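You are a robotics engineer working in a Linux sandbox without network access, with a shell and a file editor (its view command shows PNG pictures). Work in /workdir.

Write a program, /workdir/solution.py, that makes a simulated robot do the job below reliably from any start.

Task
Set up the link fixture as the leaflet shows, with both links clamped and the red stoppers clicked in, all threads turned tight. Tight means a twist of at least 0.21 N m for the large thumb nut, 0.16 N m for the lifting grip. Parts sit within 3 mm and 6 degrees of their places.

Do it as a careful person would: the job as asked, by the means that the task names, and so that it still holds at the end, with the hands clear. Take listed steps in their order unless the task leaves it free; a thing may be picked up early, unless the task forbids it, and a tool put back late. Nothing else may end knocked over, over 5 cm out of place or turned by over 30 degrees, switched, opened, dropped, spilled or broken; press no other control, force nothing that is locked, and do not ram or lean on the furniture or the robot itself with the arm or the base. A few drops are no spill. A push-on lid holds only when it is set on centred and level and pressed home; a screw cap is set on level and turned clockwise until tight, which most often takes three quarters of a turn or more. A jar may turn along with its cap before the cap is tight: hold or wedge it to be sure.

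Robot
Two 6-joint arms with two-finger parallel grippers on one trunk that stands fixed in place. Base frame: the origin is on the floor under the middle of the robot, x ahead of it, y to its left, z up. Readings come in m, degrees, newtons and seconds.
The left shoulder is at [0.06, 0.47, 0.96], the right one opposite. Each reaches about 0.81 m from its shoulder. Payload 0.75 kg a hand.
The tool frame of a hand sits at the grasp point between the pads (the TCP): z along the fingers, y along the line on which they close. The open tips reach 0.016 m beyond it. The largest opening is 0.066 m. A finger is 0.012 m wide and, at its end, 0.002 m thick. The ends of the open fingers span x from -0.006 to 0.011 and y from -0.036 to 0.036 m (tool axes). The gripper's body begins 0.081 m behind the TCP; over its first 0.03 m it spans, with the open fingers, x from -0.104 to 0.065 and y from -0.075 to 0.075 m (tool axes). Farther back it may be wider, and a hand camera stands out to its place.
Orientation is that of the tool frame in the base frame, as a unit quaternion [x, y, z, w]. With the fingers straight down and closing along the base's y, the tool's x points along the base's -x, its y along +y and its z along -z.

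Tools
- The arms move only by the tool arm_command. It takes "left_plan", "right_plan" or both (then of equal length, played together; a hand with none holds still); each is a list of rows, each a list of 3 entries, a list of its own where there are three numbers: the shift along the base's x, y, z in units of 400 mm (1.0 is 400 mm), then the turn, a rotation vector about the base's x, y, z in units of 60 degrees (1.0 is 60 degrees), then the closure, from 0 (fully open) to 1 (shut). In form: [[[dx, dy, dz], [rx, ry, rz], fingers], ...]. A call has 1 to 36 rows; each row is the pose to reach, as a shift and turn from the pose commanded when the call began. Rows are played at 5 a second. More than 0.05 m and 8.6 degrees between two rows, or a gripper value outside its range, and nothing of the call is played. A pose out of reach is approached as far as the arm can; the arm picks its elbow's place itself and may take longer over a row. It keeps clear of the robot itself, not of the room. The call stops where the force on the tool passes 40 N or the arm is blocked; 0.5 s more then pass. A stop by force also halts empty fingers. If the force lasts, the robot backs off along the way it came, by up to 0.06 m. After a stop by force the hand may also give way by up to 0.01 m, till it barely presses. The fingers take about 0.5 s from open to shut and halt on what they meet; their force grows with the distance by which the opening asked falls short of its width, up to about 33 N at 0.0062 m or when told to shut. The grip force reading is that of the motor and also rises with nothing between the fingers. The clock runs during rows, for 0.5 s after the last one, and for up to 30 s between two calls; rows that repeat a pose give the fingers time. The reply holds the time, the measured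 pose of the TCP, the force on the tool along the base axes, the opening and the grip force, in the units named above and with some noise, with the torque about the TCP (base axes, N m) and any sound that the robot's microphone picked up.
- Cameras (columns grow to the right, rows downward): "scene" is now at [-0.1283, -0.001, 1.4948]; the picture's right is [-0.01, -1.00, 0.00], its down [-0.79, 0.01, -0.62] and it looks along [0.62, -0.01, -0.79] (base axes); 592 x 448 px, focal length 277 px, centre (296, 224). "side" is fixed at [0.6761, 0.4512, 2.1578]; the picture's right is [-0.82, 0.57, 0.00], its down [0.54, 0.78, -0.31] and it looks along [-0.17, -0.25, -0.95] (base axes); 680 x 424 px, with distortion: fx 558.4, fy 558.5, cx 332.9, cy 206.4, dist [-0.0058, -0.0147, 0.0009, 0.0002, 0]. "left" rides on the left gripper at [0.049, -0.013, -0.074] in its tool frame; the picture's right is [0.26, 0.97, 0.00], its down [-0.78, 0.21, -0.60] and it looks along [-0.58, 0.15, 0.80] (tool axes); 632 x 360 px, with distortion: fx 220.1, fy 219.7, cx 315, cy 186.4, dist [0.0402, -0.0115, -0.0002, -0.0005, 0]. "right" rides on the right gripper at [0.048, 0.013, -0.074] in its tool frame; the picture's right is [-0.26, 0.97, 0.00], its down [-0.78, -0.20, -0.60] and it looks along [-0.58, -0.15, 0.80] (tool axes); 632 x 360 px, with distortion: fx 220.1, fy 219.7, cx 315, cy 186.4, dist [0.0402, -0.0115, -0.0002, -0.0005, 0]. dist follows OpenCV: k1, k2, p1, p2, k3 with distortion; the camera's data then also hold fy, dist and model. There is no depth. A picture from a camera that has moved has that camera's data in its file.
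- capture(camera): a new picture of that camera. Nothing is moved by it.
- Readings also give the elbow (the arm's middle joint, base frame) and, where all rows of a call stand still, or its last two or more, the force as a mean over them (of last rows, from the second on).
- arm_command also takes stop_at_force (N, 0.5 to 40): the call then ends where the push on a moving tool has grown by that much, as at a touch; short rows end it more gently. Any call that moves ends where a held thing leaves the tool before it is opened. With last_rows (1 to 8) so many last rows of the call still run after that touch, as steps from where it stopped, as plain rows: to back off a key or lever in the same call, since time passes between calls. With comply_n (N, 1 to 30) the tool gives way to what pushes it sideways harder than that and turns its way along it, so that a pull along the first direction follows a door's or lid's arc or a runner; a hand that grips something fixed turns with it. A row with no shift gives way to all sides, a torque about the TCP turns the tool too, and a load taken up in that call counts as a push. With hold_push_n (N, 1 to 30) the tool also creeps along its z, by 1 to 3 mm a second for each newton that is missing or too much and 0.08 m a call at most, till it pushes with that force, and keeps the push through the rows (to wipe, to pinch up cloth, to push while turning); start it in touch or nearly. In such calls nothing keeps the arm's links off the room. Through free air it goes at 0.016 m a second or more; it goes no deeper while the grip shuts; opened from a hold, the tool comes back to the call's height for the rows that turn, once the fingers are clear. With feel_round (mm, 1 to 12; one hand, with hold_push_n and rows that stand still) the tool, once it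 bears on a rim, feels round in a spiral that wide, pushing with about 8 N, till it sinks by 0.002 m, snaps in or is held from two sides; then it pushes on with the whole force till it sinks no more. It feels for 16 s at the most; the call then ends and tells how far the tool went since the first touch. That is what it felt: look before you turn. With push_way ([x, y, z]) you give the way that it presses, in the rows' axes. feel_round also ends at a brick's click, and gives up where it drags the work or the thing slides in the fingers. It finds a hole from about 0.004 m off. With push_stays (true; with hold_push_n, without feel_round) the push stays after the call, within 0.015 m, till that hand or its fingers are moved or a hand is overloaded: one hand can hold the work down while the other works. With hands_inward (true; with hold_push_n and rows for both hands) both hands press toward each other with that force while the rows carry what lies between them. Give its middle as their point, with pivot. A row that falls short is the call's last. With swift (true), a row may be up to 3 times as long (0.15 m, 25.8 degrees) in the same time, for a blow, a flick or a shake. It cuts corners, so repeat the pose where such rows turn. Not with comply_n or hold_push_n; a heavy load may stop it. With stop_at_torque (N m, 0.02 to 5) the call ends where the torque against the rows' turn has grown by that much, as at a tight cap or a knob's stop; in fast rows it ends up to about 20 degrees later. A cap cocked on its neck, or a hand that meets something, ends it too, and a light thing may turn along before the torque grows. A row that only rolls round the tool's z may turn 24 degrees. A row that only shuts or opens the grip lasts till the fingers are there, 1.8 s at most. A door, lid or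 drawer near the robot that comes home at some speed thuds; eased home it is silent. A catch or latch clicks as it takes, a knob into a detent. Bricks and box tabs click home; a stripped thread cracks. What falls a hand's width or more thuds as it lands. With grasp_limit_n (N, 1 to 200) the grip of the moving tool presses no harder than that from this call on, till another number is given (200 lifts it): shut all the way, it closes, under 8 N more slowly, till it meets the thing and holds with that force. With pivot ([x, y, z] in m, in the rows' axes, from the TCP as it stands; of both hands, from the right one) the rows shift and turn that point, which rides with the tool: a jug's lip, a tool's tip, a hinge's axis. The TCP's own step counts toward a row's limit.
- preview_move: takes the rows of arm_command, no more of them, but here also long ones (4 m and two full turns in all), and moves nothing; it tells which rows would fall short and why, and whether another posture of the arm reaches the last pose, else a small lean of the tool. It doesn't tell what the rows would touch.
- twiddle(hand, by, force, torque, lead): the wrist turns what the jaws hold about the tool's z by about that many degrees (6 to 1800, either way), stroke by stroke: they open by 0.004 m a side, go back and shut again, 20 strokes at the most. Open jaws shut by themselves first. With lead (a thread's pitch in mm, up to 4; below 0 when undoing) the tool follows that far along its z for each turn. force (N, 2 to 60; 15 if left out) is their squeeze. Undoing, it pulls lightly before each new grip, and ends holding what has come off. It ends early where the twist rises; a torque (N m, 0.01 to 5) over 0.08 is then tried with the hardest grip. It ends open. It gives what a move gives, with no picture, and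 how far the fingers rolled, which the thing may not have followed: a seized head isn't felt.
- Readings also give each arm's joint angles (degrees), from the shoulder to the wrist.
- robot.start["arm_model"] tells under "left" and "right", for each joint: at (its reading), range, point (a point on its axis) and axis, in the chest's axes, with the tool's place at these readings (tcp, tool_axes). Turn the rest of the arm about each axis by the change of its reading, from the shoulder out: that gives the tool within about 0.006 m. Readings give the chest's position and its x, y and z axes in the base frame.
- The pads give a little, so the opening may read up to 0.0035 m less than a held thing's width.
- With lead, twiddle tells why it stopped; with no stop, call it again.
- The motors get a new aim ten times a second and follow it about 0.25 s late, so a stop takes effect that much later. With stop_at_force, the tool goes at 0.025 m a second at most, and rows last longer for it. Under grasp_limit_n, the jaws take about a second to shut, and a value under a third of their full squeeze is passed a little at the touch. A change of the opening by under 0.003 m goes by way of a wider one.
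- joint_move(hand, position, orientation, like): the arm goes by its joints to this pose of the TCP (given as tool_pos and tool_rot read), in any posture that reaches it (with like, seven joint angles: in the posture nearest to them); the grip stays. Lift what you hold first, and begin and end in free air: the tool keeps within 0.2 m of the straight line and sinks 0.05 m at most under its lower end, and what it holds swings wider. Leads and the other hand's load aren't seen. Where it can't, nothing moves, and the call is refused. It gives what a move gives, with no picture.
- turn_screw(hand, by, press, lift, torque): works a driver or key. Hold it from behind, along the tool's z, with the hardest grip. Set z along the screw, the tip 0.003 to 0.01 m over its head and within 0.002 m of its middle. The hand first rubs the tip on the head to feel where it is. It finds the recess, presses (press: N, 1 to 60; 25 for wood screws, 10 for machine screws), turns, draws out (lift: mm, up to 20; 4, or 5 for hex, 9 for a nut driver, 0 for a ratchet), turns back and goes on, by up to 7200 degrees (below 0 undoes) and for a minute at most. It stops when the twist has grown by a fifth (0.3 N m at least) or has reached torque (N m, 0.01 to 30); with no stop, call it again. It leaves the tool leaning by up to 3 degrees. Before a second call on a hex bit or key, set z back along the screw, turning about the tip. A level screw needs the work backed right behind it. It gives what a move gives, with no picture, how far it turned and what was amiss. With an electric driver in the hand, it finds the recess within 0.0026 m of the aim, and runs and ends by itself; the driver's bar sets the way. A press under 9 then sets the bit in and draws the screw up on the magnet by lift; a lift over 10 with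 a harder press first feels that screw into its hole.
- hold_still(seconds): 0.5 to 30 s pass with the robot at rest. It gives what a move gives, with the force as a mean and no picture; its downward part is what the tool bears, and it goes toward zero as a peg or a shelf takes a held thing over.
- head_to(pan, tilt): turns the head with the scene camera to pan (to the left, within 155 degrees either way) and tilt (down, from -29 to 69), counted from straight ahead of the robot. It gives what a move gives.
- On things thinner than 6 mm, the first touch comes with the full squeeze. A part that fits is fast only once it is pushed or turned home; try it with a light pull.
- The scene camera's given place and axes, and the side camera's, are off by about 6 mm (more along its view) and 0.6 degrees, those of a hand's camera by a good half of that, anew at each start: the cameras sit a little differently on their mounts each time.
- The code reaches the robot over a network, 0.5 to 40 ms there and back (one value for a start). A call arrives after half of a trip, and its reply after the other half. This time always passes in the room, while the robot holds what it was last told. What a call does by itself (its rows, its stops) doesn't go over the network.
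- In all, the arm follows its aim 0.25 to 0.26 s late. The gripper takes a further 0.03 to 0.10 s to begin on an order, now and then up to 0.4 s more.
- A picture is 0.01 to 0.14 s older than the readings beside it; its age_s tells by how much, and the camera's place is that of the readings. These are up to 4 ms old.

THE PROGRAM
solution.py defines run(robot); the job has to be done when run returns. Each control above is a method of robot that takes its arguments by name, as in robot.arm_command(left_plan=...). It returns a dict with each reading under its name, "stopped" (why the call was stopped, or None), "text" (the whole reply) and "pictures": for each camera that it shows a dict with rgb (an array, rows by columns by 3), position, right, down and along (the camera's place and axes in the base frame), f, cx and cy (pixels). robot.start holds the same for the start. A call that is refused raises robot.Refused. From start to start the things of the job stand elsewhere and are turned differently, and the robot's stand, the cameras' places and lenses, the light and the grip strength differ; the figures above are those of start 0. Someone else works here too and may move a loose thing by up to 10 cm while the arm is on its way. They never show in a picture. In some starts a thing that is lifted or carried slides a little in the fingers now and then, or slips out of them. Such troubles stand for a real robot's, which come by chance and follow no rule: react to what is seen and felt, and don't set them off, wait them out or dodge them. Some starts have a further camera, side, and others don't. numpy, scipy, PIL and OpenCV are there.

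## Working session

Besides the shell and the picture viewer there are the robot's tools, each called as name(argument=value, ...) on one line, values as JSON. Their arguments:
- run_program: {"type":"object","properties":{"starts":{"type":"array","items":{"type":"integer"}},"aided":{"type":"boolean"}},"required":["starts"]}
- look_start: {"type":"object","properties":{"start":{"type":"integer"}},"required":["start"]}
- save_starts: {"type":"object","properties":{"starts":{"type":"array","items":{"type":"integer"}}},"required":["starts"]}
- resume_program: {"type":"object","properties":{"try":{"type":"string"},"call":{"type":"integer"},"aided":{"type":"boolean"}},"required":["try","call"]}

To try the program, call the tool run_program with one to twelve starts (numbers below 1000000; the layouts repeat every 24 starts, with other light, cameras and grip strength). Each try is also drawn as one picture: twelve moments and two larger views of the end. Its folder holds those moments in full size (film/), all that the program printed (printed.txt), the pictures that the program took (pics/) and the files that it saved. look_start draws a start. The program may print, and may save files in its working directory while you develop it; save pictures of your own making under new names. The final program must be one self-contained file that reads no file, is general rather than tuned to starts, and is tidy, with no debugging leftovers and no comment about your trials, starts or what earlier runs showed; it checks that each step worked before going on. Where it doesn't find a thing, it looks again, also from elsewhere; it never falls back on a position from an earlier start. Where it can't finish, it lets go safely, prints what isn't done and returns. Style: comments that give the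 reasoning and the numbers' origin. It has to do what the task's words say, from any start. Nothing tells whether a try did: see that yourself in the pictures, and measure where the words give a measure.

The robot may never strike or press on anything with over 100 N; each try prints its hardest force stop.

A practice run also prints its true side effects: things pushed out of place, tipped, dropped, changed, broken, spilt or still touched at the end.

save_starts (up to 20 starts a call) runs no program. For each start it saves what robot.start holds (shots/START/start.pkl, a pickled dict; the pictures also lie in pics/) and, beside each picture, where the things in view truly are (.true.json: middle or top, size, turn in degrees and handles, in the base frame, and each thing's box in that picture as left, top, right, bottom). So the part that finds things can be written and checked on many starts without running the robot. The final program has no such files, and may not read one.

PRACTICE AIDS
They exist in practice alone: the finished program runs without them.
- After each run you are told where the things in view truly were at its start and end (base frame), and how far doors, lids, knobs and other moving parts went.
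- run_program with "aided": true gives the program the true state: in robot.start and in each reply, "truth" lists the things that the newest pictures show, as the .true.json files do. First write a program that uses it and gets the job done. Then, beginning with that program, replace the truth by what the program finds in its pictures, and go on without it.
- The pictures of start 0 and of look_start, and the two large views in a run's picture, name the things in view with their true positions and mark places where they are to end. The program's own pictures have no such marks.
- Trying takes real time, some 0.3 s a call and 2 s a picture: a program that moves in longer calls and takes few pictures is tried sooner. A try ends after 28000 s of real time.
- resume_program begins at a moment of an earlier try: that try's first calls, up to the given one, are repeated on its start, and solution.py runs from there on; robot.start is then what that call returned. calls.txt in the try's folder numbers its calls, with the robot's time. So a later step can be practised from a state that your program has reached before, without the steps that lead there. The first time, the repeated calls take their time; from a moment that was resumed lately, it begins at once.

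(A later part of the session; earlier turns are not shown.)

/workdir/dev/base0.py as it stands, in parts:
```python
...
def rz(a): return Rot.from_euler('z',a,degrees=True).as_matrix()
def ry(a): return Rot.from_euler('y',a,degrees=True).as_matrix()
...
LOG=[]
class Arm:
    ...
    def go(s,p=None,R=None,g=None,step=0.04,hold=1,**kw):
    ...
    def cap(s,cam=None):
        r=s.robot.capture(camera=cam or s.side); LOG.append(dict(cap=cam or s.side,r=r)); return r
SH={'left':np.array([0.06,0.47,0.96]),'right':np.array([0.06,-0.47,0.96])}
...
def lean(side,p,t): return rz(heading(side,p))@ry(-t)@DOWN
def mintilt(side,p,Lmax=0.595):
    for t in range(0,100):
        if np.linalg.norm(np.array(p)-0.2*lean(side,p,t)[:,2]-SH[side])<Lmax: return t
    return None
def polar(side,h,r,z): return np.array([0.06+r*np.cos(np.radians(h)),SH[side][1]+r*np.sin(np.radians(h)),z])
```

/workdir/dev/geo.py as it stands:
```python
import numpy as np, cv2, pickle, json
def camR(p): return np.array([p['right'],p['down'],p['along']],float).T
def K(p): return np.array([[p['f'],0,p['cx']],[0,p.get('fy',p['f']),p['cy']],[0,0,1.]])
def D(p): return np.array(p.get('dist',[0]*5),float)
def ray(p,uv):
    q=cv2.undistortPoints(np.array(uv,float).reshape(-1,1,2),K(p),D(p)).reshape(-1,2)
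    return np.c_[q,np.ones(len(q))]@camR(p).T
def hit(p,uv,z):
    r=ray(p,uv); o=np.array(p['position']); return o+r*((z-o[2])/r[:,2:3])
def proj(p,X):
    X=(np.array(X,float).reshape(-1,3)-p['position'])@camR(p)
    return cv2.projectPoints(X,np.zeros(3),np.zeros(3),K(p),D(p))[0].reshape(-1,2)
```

run_program(starts=[0,5,9])

```text
start 0: the program ran to its end; ended at 41 s after 44 calls; force stops 0; side effects: none; picture: runs/004_start0/film.png
truly, at the start (base frame, m): locating pin middle [0.348, 0.277, 0.758], turned -37.0 degrees; locating pin middle [0.63, 0.438, 0.758], turned -116.0 degrees; locating pin middle [0.441, 0.415, 0.758], turned 56.0 degrees; locating pin middle [0.437, 0.166, 0.758], turned 56.0 degrees; heel post middle [0.464, 0.362, 0.766], turned 22.0 degrees; heel post middle [0.388, 0.092, 0.766], turned 90.0 degrees; datum ball pin middle [0.352, 0.038, 0.765], turned -39.0 degrees; setting block middle [0.442, -0.359, 0.752], turned 158.0 degrees; milled link middle [0.532, 0.508, 0.748], turned -14.0 degrees; fixture strap middle [0.361, -0.051, 0.746], turned 23.0 degrees; thick washer middle [0.389, -0.19, 0.758], turned -89.0 degrees; milled link middle [0.73, 0.36, 0.748], turned -77.0 degrees; fixture strap middle [0.597, -0.308, 0.746], turned 161.0 degrees; thick washer middle [0.39, -0.246, 0.758], turned -89.0 degrees; chip stopper middle [0.706, 0.166, 0.749], turned 132.0 degrees; chip stopper middle [0.442, -0.054, 0.749], turned -8.0 degrees
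truly, at the end (base frame, m): locating pin middle [0.348, 0.277, 0.758], turned -37.0 degrees; locating pin middle [0.63, 0.438, 0.758], turned -116.0 degrees; locating pin middle [0.441, 0.415, 0.758], turned 56.0 degrees; locating pin middle [0.437, 0.166, 0.758], turned 56.0 degrees; heel post middle [0.464, 0.362, 0.766], turned 22.0 degrees; heel post middle [0.388, 0.092, 0.766], turned 90.0 degrees; datum ball pin middle [0.352, 0.038, 0.765], turned -39.0 degrees; setting block middle [0.442, -0.359, 0.752], turned 158.0 degrees; milled link middle [0.532, 0.508, 0.748], turned -14.0 degrees; fixture strap middle [0.361, -0.051, 0.746], turned 23.0 degrees; thick washer middle [0.389, -0.19, 0.758], turned -89.0 degrees; milled link middle [0.73, 0.36, 0.748], turned -77.0 degrees; fixture strap middle [0.597, -0.308, 0.746], turned 161.0 degrees; thick washer middle [0.39, -0.246, 0.758], turned -89.0 degrees; chip stopper middle [0.706, 0.166, 0.749], turned 132.0 degrees; chip stopper middle [0.442, -0.054, 0.749], turned -8.0 degrees

start 5: the program ran to its end; ended at 40 s after 44 calls; force stops 0; side effects: none; picture: runs/004_start5/film.png
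truly, at the start (base frame, m): locating pin middle [0.464, 0.408, 0.758], turned 62.0 degrees; locating pin middle [0.428, 0.211, 0.758], turned -8.0 degrees; locating pin middle [0.438, 0.078, 0.758], turned 91.0 degrees; locating pin middle [0.639, 0.195, 0.758], turned 114.0 degrees; heel post middle [0.462, 0.341, 0.766], turned 128.0 degrees; heel post middle [0.493, 0.503, 0.766], turned 47.0 degrees; datum ball pin middle [0.429, 0.118, 0.765], turned -179.0 degrees; setting block middle [0.502, -0.339, 0.752], turned -59.0 degrees; milled link middle [0.37, -0.032, 0.748], turned 11.0 degrees; fixture strap middle [0.557, -0.451, 0.746], turned 103.0 degrees; thick washer middle [0.533, -0.205, 0.758], turned -85.0 degrees; milled link middle [0.373, 0.209, 0.748], turned -107.0 degrees; fixture strap middle [0.393, -0.28, 0.746], turned -132.0 degrees; thick washer middle [0.537, -0.261, 0.758], turned -85.0 degrees; chip stopper middle [0.49, 0.204, 0.749], turned 107.0 degrees; chip stopper middle [0.432, 0.16, 0.749], turned -142.0 degrees
truly, at the end (base frame, m): locating pin middle [0.464, 0.408, 0.758], turned 62.0 degrees; locating pin middle [0.428, 0.211, 0.758], turned -8.0 degrees; locating pin middle [0.438, 0.078, 0.758], turned 91.0 degrees; locating pin middle [0.639, 0.195, 0.758], turned 114.0 degrees; heel post middle [0.462, 0.341, 0.766], turned 128.0 degrees; heel post middle [0.493, 0.503, 0.766], turned 47.0 degrees; datum ball pin middle [0.429, 0.118, 0.765], turned -179.0 degrees; setting block middle [0.502, -0.339, 0.752], turned -59.0 degrees; milled link middle [0.37, -0.032, 0.748], turned 11.0 degrees; fixture strap middle [0.557, -0.451, 0.746], turned 103.0 degrees; thick washer middle [0.533, -0.205, 0.758], turned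 -85.0 degrees; milled link middle [0.373, 0.209, 0.748], turned -107.0 degrees; fixture strap middle [0.393, -0.28, 0.746], turned -132.0 degrees; thick washer middle [0.537, -0.261, 0.758], turned -85.0 degrees; chip stopper middle [0.49, 0.204, 0.749], turned 107.0 degrees; chip stopper middle [0.432, 0.16, 0.749], turned -142.0 degrees

start 9: the program ran to its end; ended at 40 s after 44 calls; force stops 0; side effects: none; picture: runs/004_start9/film.png
truly, at the start (base frame, m): locating pin middle [0.7, 0.301, 0.758], turned -3.0 degrees; locating pin middle [0.4, 0.102, 0.758], turned 80.0 degrees; locating pin middle [0.429, 0.258, 0.758], turned -17.0 degrees; locating pin middle [0.549, 0.475, 0.758], turned -159.0 degrees; heel post middle [0.625, 0.202, 0.766], turned -4.0 degrees; heel post middle [0.43, 0.178, 0.766], turned -42.0 degrees; datum ball pin middle [0.491, 0.425, 0.765], turned -90.0 degrees; setting block middle [0.569, -0.402, 0.752], turned 180.0 degrees; milled link middle [0.362, 0.376, 0.748], turned 96.0 degrees; fixture strap middle [0.611, -0.205, 0.746], turned 50.0 degrees; thick washer middle [0.391, -0.093, 0.758], turned -64.0 degrees; milled link middle [0.441, 0.35, 0.748], turned 61.0 degrees; fixture strap middle [0.626, -0.32, 0.746], turned 115.0 degrees; thick washer middle [0.415, -0.143, 0.758], turned -64.0 degrees; chip stopper middle [0.71, 0.386, 0.749], turned 34.0 degrees; chip stopper middle [0.658, -0.054, 0.749], turned 38.0 degrees
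truly, at the end (base frame, m): locating pin middle [0.7, 0.301, 0.758], turned -3.0 degrees; locating pin middle [0.4, 0.102, 0.758], turned 80.0 degrees; locating pin middle [0.429, 0.258, 0.758], turned -17.0 degrees; locating pin middle [0.549, 0.475, 0.758], turned -159.0 degrees; heel post middle [0.625, 0.202, 0.766], turned -4.0 degrees; heel post middle [0.43, 0.178, 0.766], turned -42.0 degrees; datum ball pin middle [0.491, 0.425, 0.765], turned -90.0 degrees; setting block middle [0.569, -0.402, 0.752], turned 180.0 degrees; milled link middle [0.362, 0.376, 0.748], turned 96.0 degrees; fixture strap middle [0.611, -0.205, 0.746], turned 50.0 degrees; thick washer middle [0.391, -0.093, 0.758], turned -64.0 degrees; milled link middle [0.441, 0.35, 0.748], turned 61.0 degrees; fixture strap middle [0.626, -0.32, 0.746], turned 115.0 degrees; thick washer middle [0.415, -0.143, 0.758], turned -64.0 degrees; chip stopper middle [0.71, 0.386, 0.749], turned 34.0 degrees; chip stopper middle [0.658, -0.054, 0.749], turned 38.0 degrees
```

```bash
cd /workdir; ls runs; grep wall runs/00[4-9]*/printed.txt; cut -c1-230 runs/004_start0/printed.txt | head -24
```

```text
003_start0
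004_start0
004_start5
004_start9
runs/004_start0/printed.txt:wall 1797940432.5174415
runs/004_start0/printed.txt:wall 1797940432.5174415 59.62013578414917
runs/004_start5/printed.txt:wall 1797940433.240237
runs/004_start5/printed.txt:wall 1797940433.240237 60.59514927864075
runs/004_start9/printed.txt:wall 1797940433.3352509
runs/004_start9/printed.txt:wall 1797940433.3352509 61.15280270576477
wall 1797940432.5174415
left t 2.0 cmd [0.41 0.47 1.05] err [-5.7  0.4 -1.1] [-0.46  0.46  0.11] F [-3.6, -0.3, -1.9] q [-0.3, -2.5, 0.0, 95.1, 0.4, 87.9, -0.3] gap 0.0659 None [] 1.75
right t 4.9 cmd [ 0.41 -0.47  1.05] err [-5.6  0.5  5.7] [0.8  0.57 0.11] F [-3.1, 0.2, -1.5] q [-0.4, -2.4, 0.0, 93.8, 0.8, 89.3, -0.6] gap 0.0658 None [] 2.37
left t 7.9 cmd [0.5059 0.0685 0.92  ] err [-2.   4.6 -3.7] [-0.07  1.03  0.11] F [-3.9, 4.7, -1.3] q [41.5, 35.4, 0.0, 68.5, 1.1, 52.0, -0.8] gap 0.0659 None [] 2.34
cap 1.5064716339111328
left t 9.3 cmd [0.5505 0.0284 0.85  ] err [-4.   6.4 -9.2] [ 0.43  1.43 -0.13] F [-5.1, 4.7, 1.2] q [41.6, 50.8, 0.0, 56.2, 1.1, 44.3, -1.0] gap 0.0659 None [] 1.19
cap 0.9018468856811523
left t 11.6 cmd [0.7125 0.1657 0.92  ] err [ -3.   -0.1 -10.8] [ 0.27  1.2  -0.63] F [-5.4, 2.5, 1.0] q [24.9, 48.7, 0.0, 70.9, -3.4, -13.4, 3.3] gap 0.0659 None [] 1.97
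cap 1.300438642501831
left t 13.0 cmd [0.7554 0.189  1.    ] err [-2.9 -2.6 -9.5] [ 0.46  1.02 -0.78] F [-7.0, 2.9, 1.1] q [22.1, 52.3, 0.0, 61.1, -1.7, -27.4, 1.5] gap 0.0659 None [] 1.13
cap 0.8229413032531738
left t 14.3 cmd [0.7355 0.08   1.    ] err [ -0.8   2.1 -10.4] [ 0.63  0.71 -0.6 ] F [-7.7, 4.7, -0.3] q [29.7, 60.3, 0.0, 45.4, -2.8, -19.8, 2.4] gap 0.0659 None [] 1.24
cap 0.9454553127288818
left t 15.7 cmd [0.691  0.0115 1.    ] err [ -1.7  -0.2 -11.9] [ 0.53  0.73 -0.61] F [-6.6, 4.1, 0.8] q [35.9, 60.6, 0.0, 45.1, -2.2, -19.8, 2.1] gap 0.0659 None [] 1.1
cap 0.8654582500457764
left t 17.1 cmd [0.6829 0.0174 0.9   ] err [-1.1  0.2 -2.4] [-0.1  0.2 -0.8] F [-2.2, 0.8, 0.5] q [35.8, 62.7, 0.0, 49.2, -5.1, -11.8, 4.9] gap 0.0659 None [] 1.14
cap 1.1108770370483398
left t 18.4 cmd [0.7399 0.1085 0.9   ] err [-2.7 -1.4 -6.8] [ 0.22  0.5  -0.94] F [-3.6, 2.1, 0.8] q [28.0, 63.0, 0.0, 49.2, -4.6, -11.8, 4.3] gap 0.0659 None [] 1.19
cap 1.0607736110687256
left t 19.8 cmd [0.7648 0.2135 0.9   ] err [ -5.1   0.5 -34.4] [ 0.76  2.49 -0.64] F [7.1, -3.3, -3.1] q [19.9, 60.1, 0.0, 59.6, -2.8, -17.1, 2.6] gap 0.0659 None [] 1.25
cap 0.9199943542480469
left t 23.4 cmd [0.41 0.47 1.05] err [ 1.4 -0.5 -9.2] [-0.57  1.83  0.  ] F [0.7, -0.6, -1.5] q [-0.3, -0.2, 0.0, 94.1, 0.6, 88.0, -0.4] gap 0.0659 None [] 2.97
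cap 1.1239142417907715
right t 26.3 cmd [ 0.5059 -0.0685  0.92  ] err [-3.3 -5.4  2.7] [0.4  1.28 0.2 ] F [-3.4, -3.6, -0.8] q [41.3, 34.7, 0.0, 68.4, 1.8, 52.6, -1.5] gap 0.0658 None [] 2.4
```

```bash
cd /workdir && cat > dev/mont.py <<'E'
import sys
from PIL import Image, ImageDraw
def mont(files,out,cols=2,scale=1,rot=0,crop=None):
    ims=[]
    for f in files:
        im=Image.open(f).convert('RGB') if isinstance(f,str) else Image.fromarray(f)
        if crop: im=im.crop(crop)
        if rot: im=im.rotate(rot,expand=True)
        if scale!=1: im=im.resize((int(im.width*scale),int(im.height*scale)),Image.LANCZOS)
        if isinstance(f,str): ImageDraw.Draw(im).text((2,2),f.split('/')[-1],fill=(255,255,0))
        ims.append(im)
    w=max(i.width for i in ims); h=max(i.height for i in ims)
    W=Image.new('RGB',(w*cols,h*((len(ims)+cols-1)//cols)))
    for i,im in enumerate(ims): W.paste(im,(w*(i%cols),h*(i//cols)))
    W.save(out)
E
ls runs/004_start0/pics/*.png | tr '\n' ' '; cd dev; python3 -c "
from mont import *
import glob
f=sorted(glob.glob('../runs/004_start0/pics/*left.png'))[1:9]
mont(f,'../pics/a.png',2,1,180)"
```

```text
runs/004_start0/pics/000_left.png runs/004_start0/pics/000_right.png runs/004_start0/pics/000_scene.png runs/004_start0/pics/000_side.png runs/004_start0/pics/003_scene.png runs/004_start0/pics/004_side.png runs/004_start0/pics/006_left.png runs/004_start0/pics/008_left.png runs/004_start0/pics/011_left.png runs/004_start0/pics/013_left.png runs/004_start0/pics/015_left.png runs/004_start0/pics/017_left.png runs/004_start0/pics/020_left.png runs/004_start0/pics/022_left.png runs/004_start0/pics/024_left.png runs/004_start0/pics/027_left.png runs/004_start0/pics/029_right.png runs/004_start0/pics/031_right.png runs/004_start0/pics/034_right.png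 runs/004_start0/pics/036_right.png runs/004_start0/pics/038_right.png runs/004_start0/pics/040_right.png runs/004_start0/pics/043_right.png runs/004_start0/pics/045_right.png runs/004_start0/pics/047_right.png runs/004_start0/pics/050_right.png 
```

View /workdir/pics/a.png

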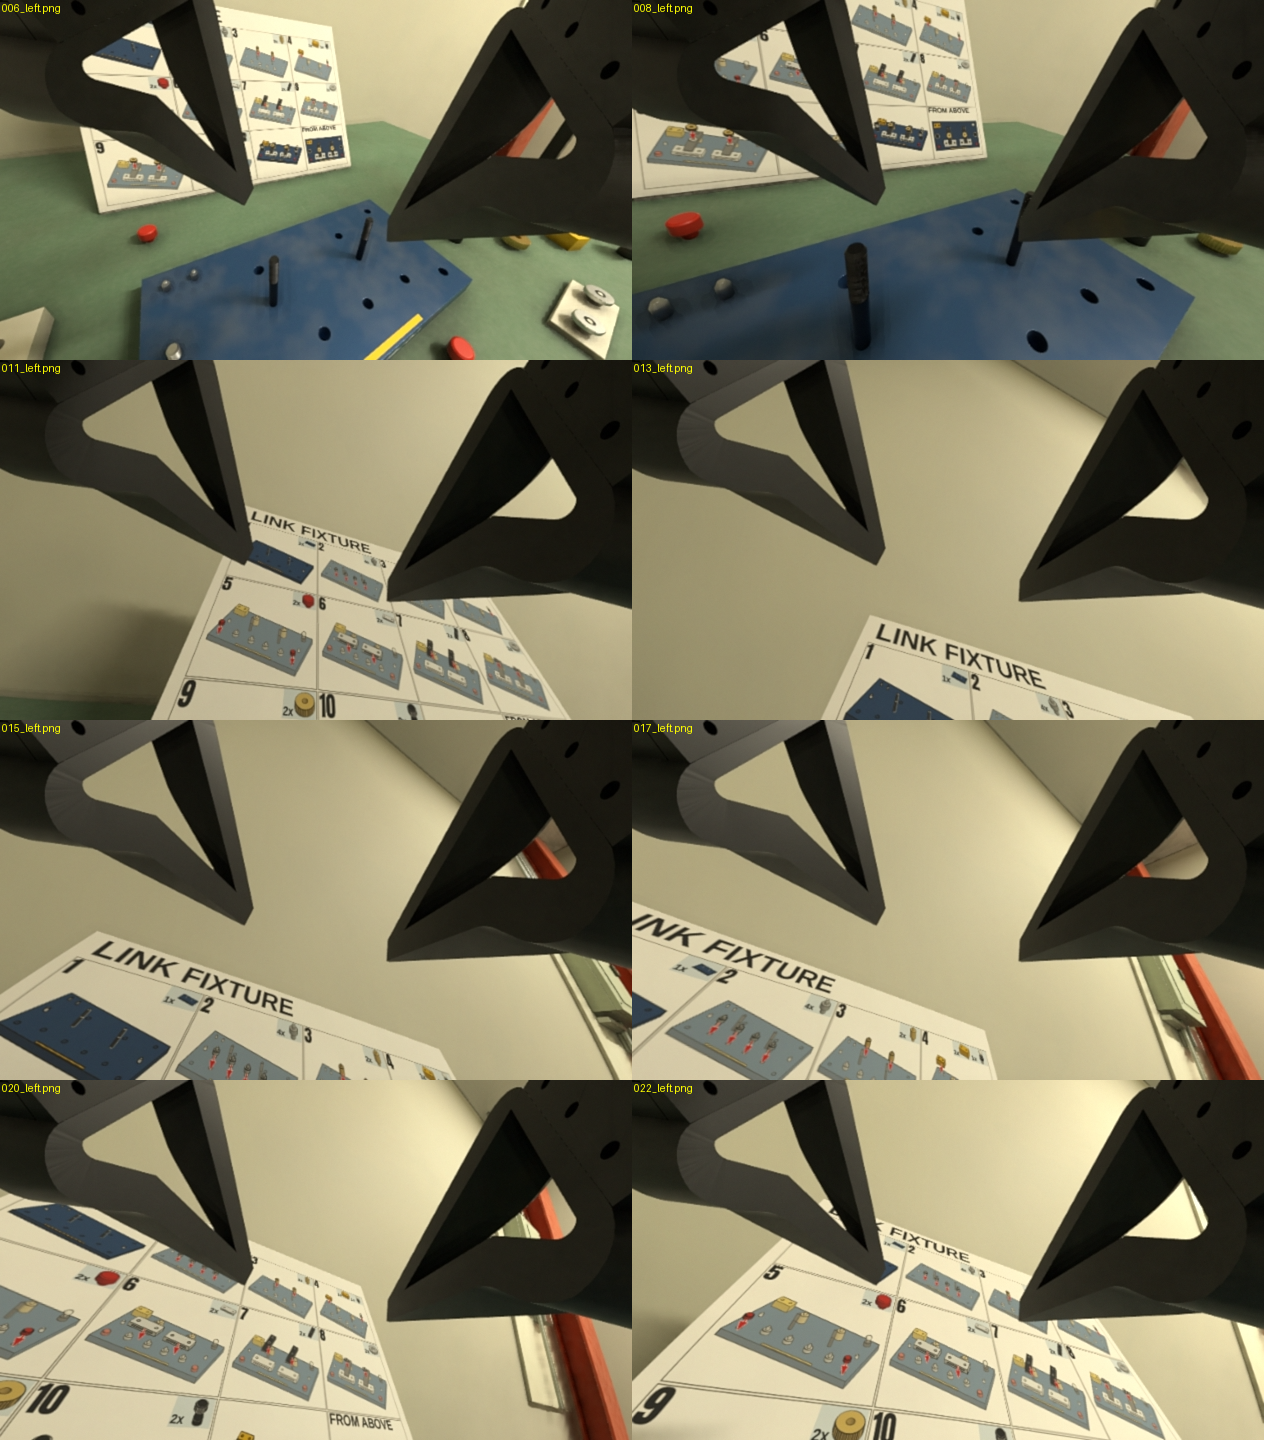

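```bash
cd /workdir/dev; cat > leaf.py <<'E'
from geo import *
import glob
ref=cv2.imread('../shots/3/pics/000_side.png')
S=3.6
H=cv2.getPerspectiveTransform(np.float32([(291,30),(486,28),(469,151),(298,154)]),np.float32([(0,0),(420,0),(420,297),(0,297)])*np.float32(S))
size=(int(420*S),int(297*S))
base=cv2.warpPerspective(ref,H,size,flags=cv2.INTER_CUBIC)
best=np.zeros(size[::-1])+0.13; out=base.copy()
sift=cv2.SIFT_create(); kb,db=sift.detectAndCompute(base,None)
for s in (0,5,9):
  for f in sorted(glob.glob(f'../runs/004_start{s}/pics/*t.png'))[2:]:
    p=json.load(open(f[:-3]+'json')); im=cv2.undistort(cv2.imread(f),K(p),D(p))
    C=np.array([(0.93,0.215,0.995),(0.93,-0.205,0.995),(0.78,-0.205,0.74),(0.78,0.215,0.74)])
    P=K(p)@camR(p).T@np.c_[(C[1]-C[0])/size[0],(C[3]-C[0])/size[1],C[0]-p['position']]
    w=cv2.warpPerspective(im,P,size,flags=cv2.INTER_CUBIC|cv2.WARP_INVERSE_MAP)
    k,d=sift.detectAndCompute(cv2.GaussianBlur(w,(0,0),2),None)
    if d is None or len(k)<10: continue
    m=[a for a,b in cv2.BFMatcher().knnMatch(d,db,k=2) if a.distance<0.8*b.distance]
    if len(m)<15: continue
    G,inl=cv2.findHomography(np.float32([kb[a.trainIdx].pt for a in m]),np.float32([k[a.queryIdx].pt for a in m]),cv2.RANSAC,5)
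    if inl.sum()<30: continue
    P=P@G; w=cv2.warpPerspective(im,P,size,flags=cv2.INTER_CUBIC|cv2.WARP_INVERSE_MAP)
    mk=np.ones(im.shape[:2],np.uint8); dk=cv2.morphologyEx((im.max(2)<80).astype(np.uint8),cv2.MORPH_OPEN,np.ones((5,5)))
    mk[125:]=0
    mk=cv2.warpPerspective(mk,P,size,flags=cv2.INTER_NEAREST|cv2.WARP_INVERSE_MAP)
    v,u=np.mgrid[:size[1],:size[0]]; W=P[2,0]*u+P[2,1]*v+P[2,2]
    res=np.sqrt(abs(np.linalg.det(P))/abs(W)**3)*mk*(W>0)
    out[res>best]=w[res>best]; best=np.maximum(best,res)
cv2.imwrite('../pics/leaflet.png',out)
E
python3 leaf.py
```

```text
(no output)
```

View /workdir/pics/leaflet.png

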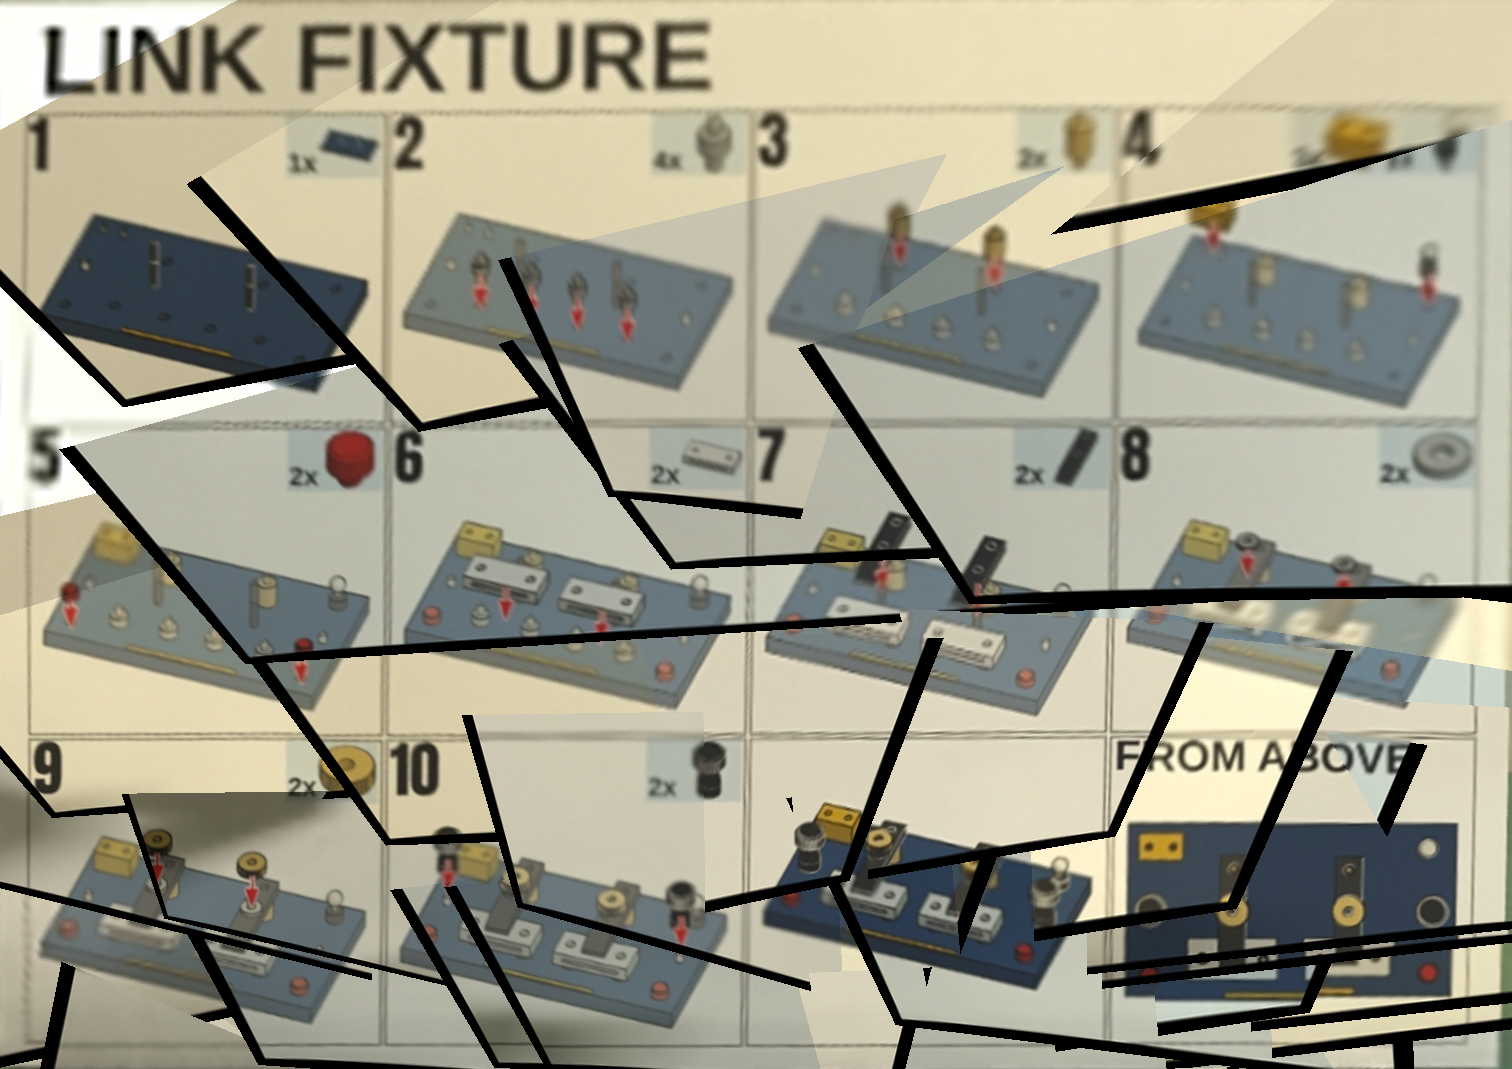

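```bash
cd /workdir && cat >> dev/base0.py <<'E'
UP=np.hypot(0.3,0.05955); UPA=np.degrees(np.arctan2(0.05955,0.3)); FORE=0.3; HAND=0.1998
def fk(side,q):
    R=rz(q[0]); p=SH[side]+R@ry(q[1]+UPA)@[0,0,UP]
    R=R@ry(q[1]+q[2]); p=p+R@[0,0,FORE]
    R=R@rz(q[3])@ry(q[4])@rz(q[5])
    return p+R@[0,0,HAND],R
def ik(side,p,R):
    w=p-HAND*R[:,2]-SH[side]; r=np.hypot(w[0],w[1]); d=np.linalg.norm(w)
    h=np.degrees(np.arctan2(w[1],w[0]))
    e=np.arccos(np.clip((d*d-UP**2-FORE**2)/(2*UP*FORE),-1,1))
    a=np.arctan2(r,w[2])-np.arctan2(FORE*np.sin(e),UP+FORE*np.cos(e))
    q1=np.degrees(a)-UPA; q2=np.degrees(e)+UPA
    M=(rz(h)@ry(q1+q2)).T@R
    return np.array([h,q1,q2,*np.degrees([np.arctan2(M[1,2],M[0,2]),np.arccos(M[2,2]),np.arctan2(M[2,1],-M[2,0])])])
E
cd dev; python3 -c "
from geo import *
from base0 import *
p=json.load(open('../shots/0/pics/000_side.json'))
print(hit(p,np.array([(543,320),(727,352)])/3,0.756),hit(p,np.array([(730,172),(718,424)])/3,0.79), hit(p,np.array([(820,326),(853,371)])/3,0.76))
L=pickle.load(open('../runs/004_start0/log.pkl','rb'))
for l in L[:9]:
  if 'side' in l:
    s=l['side'];r=l['r'];print(ik(s,np.array(r[s+'_tool_pos']),Rot.from_quat(r[s+'_tool_rot']).as_matrix()).round(2),r[s+'_joint angles'])
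"; cd ..
cat dev/base0.py > solution.py; cat >> solution.py <<'E'
def run(robot):
    t0=time.time()
    L=Arm(robot,'left'); R=Arm(robot,'right')
    truth=robot.start['truth']
    for A,sg in ((L,-1),(R,1)):
        p=polar(A.side,0,0.35,1.0); A.go(p,lean(A.side,p,0))
    L.cap('scene'); L.cap('side')
    rng=np.random.default_rng(0)
    if abs(truth[0]['centre'][0]-0.348)<0.001:
        for A,items in ((L,[(0.348,0.277,0.777),(0.352,0.038,0.791),(0.464,0.362,0.791),(0.532,0.508,0.756)]),(R,[(0.361,-0.051,0.76),(0.442,-0.054,0.765),(0.39,-0.246,0.77),(0.442,-0.359,0.765),(0.375,-0.41,0.795),(0.59,-0.41,0.76)])):
            for it in items:
                for dz,t,yaw in ((0.09,10,0),(0.025,0,0),(0.02,25,0),(0.012,30,25),(0.09,10,0)):
                    p=np.array(it)+[0,0,dz]; A.go(p,rz(yaw)@lean(A.side,p,t),hold=2)
                    if dz<0.09: A.cap()
            p=polar(A.side,0,0.35,1.0); A.go(p,lean(A.side,p,0))
    else:
      for A,sg in ((L,-1),(R,1)):
        for i in range(22):
            while True:
                p=np.array([rng.uniform(0.38,0.62),-sg*rng.uniform(-0.05,0.25),rng.uniform(0.87,0.97)])
                t=mintilt(A.side,p,0.585)
                if t is None or t>35: continue
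                RR=rz(rng.uniform(-25,25))@lean(A.side,p,t+rng.uniform(0,10))@rz(rng.uniform(-40,40))
                if ik(A.side,p,RR)[2]<35: continue
                v=RR.T@(np.array([0.55,0.015,0.76])-p)-[0.049,0,-0.074]
                if -0.75<v[0]/v[2]<-0.3 and abs(v[1]/v[2])<0.5: break
            A.go(p,RR,hold=3); A.cap()
        p=np.array([0.53,-sg*0.08,0.86]); RR=lean(A.side,p,25); A.go(p,RR,hold=3); A.cap()
        A.go(hold=10); A.go(hold=10)
        q=ik(A.side,p,RR)
        for k,d in enumerate(np.r_[np.arange(0,1.3,0.1),np.arange(1.1,-1.3,-0.1),np.arange(-1.1,0.1,0.1)]):
            A.go(*fk(A.side,q+d*np.array([1,-1,1,2,2,2])),hold=0)
            if k%3==0: A.cap()
        p=polar(A.side,0,0.35,1.0); A.go(p,lean(A.side,p,0))
    pickle.dump(LOG,open('log.pkl','wb')); print('wall',t0,time.time()-t0)
E
```

```text
[[ 0.60316653 -0.40243927  0.756     ]
 [ 0.47930984 -0.27634949  0.756     ]] [[ 0.38299716 -0.4166064   0.79      ]
 [ 0.52817634 -0.20275283  0.79      ]] [[ 0.39467226 -0.2478502   0.76      ]
 [ 0.39466775 -0.19173156  0.76      ]]
[ 0.33 -2.54 95.15 -0.46 87.85  0.24] [-0.3, -2.5, 0.0, 95.1, 0.4, 87.9, -0.3]
[-0.38 -2.49 93.79  0.8  89.27 -0.51] [-0.4, -2.4, 0.0, 93.8, 0.8, 89.3, -0.6]
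[-41.52  35.33  68.53  -1.05  51.87   0.67] [41.5, 35.4, 0.0, 68.5, 1.1, 52.0, -0.8]
[-41.56  50.76  56.2   -1.19  44.4    1.03] [41.6, 50.8, 0.0, 56.2, 1.1, 44.3, -1.0]
[ -24.89   48.7    70.94 -176.62   13.45  176.66] [24.9, 48.7, 0.0, 70.9, -3.4, -13.4, 3.3]
```

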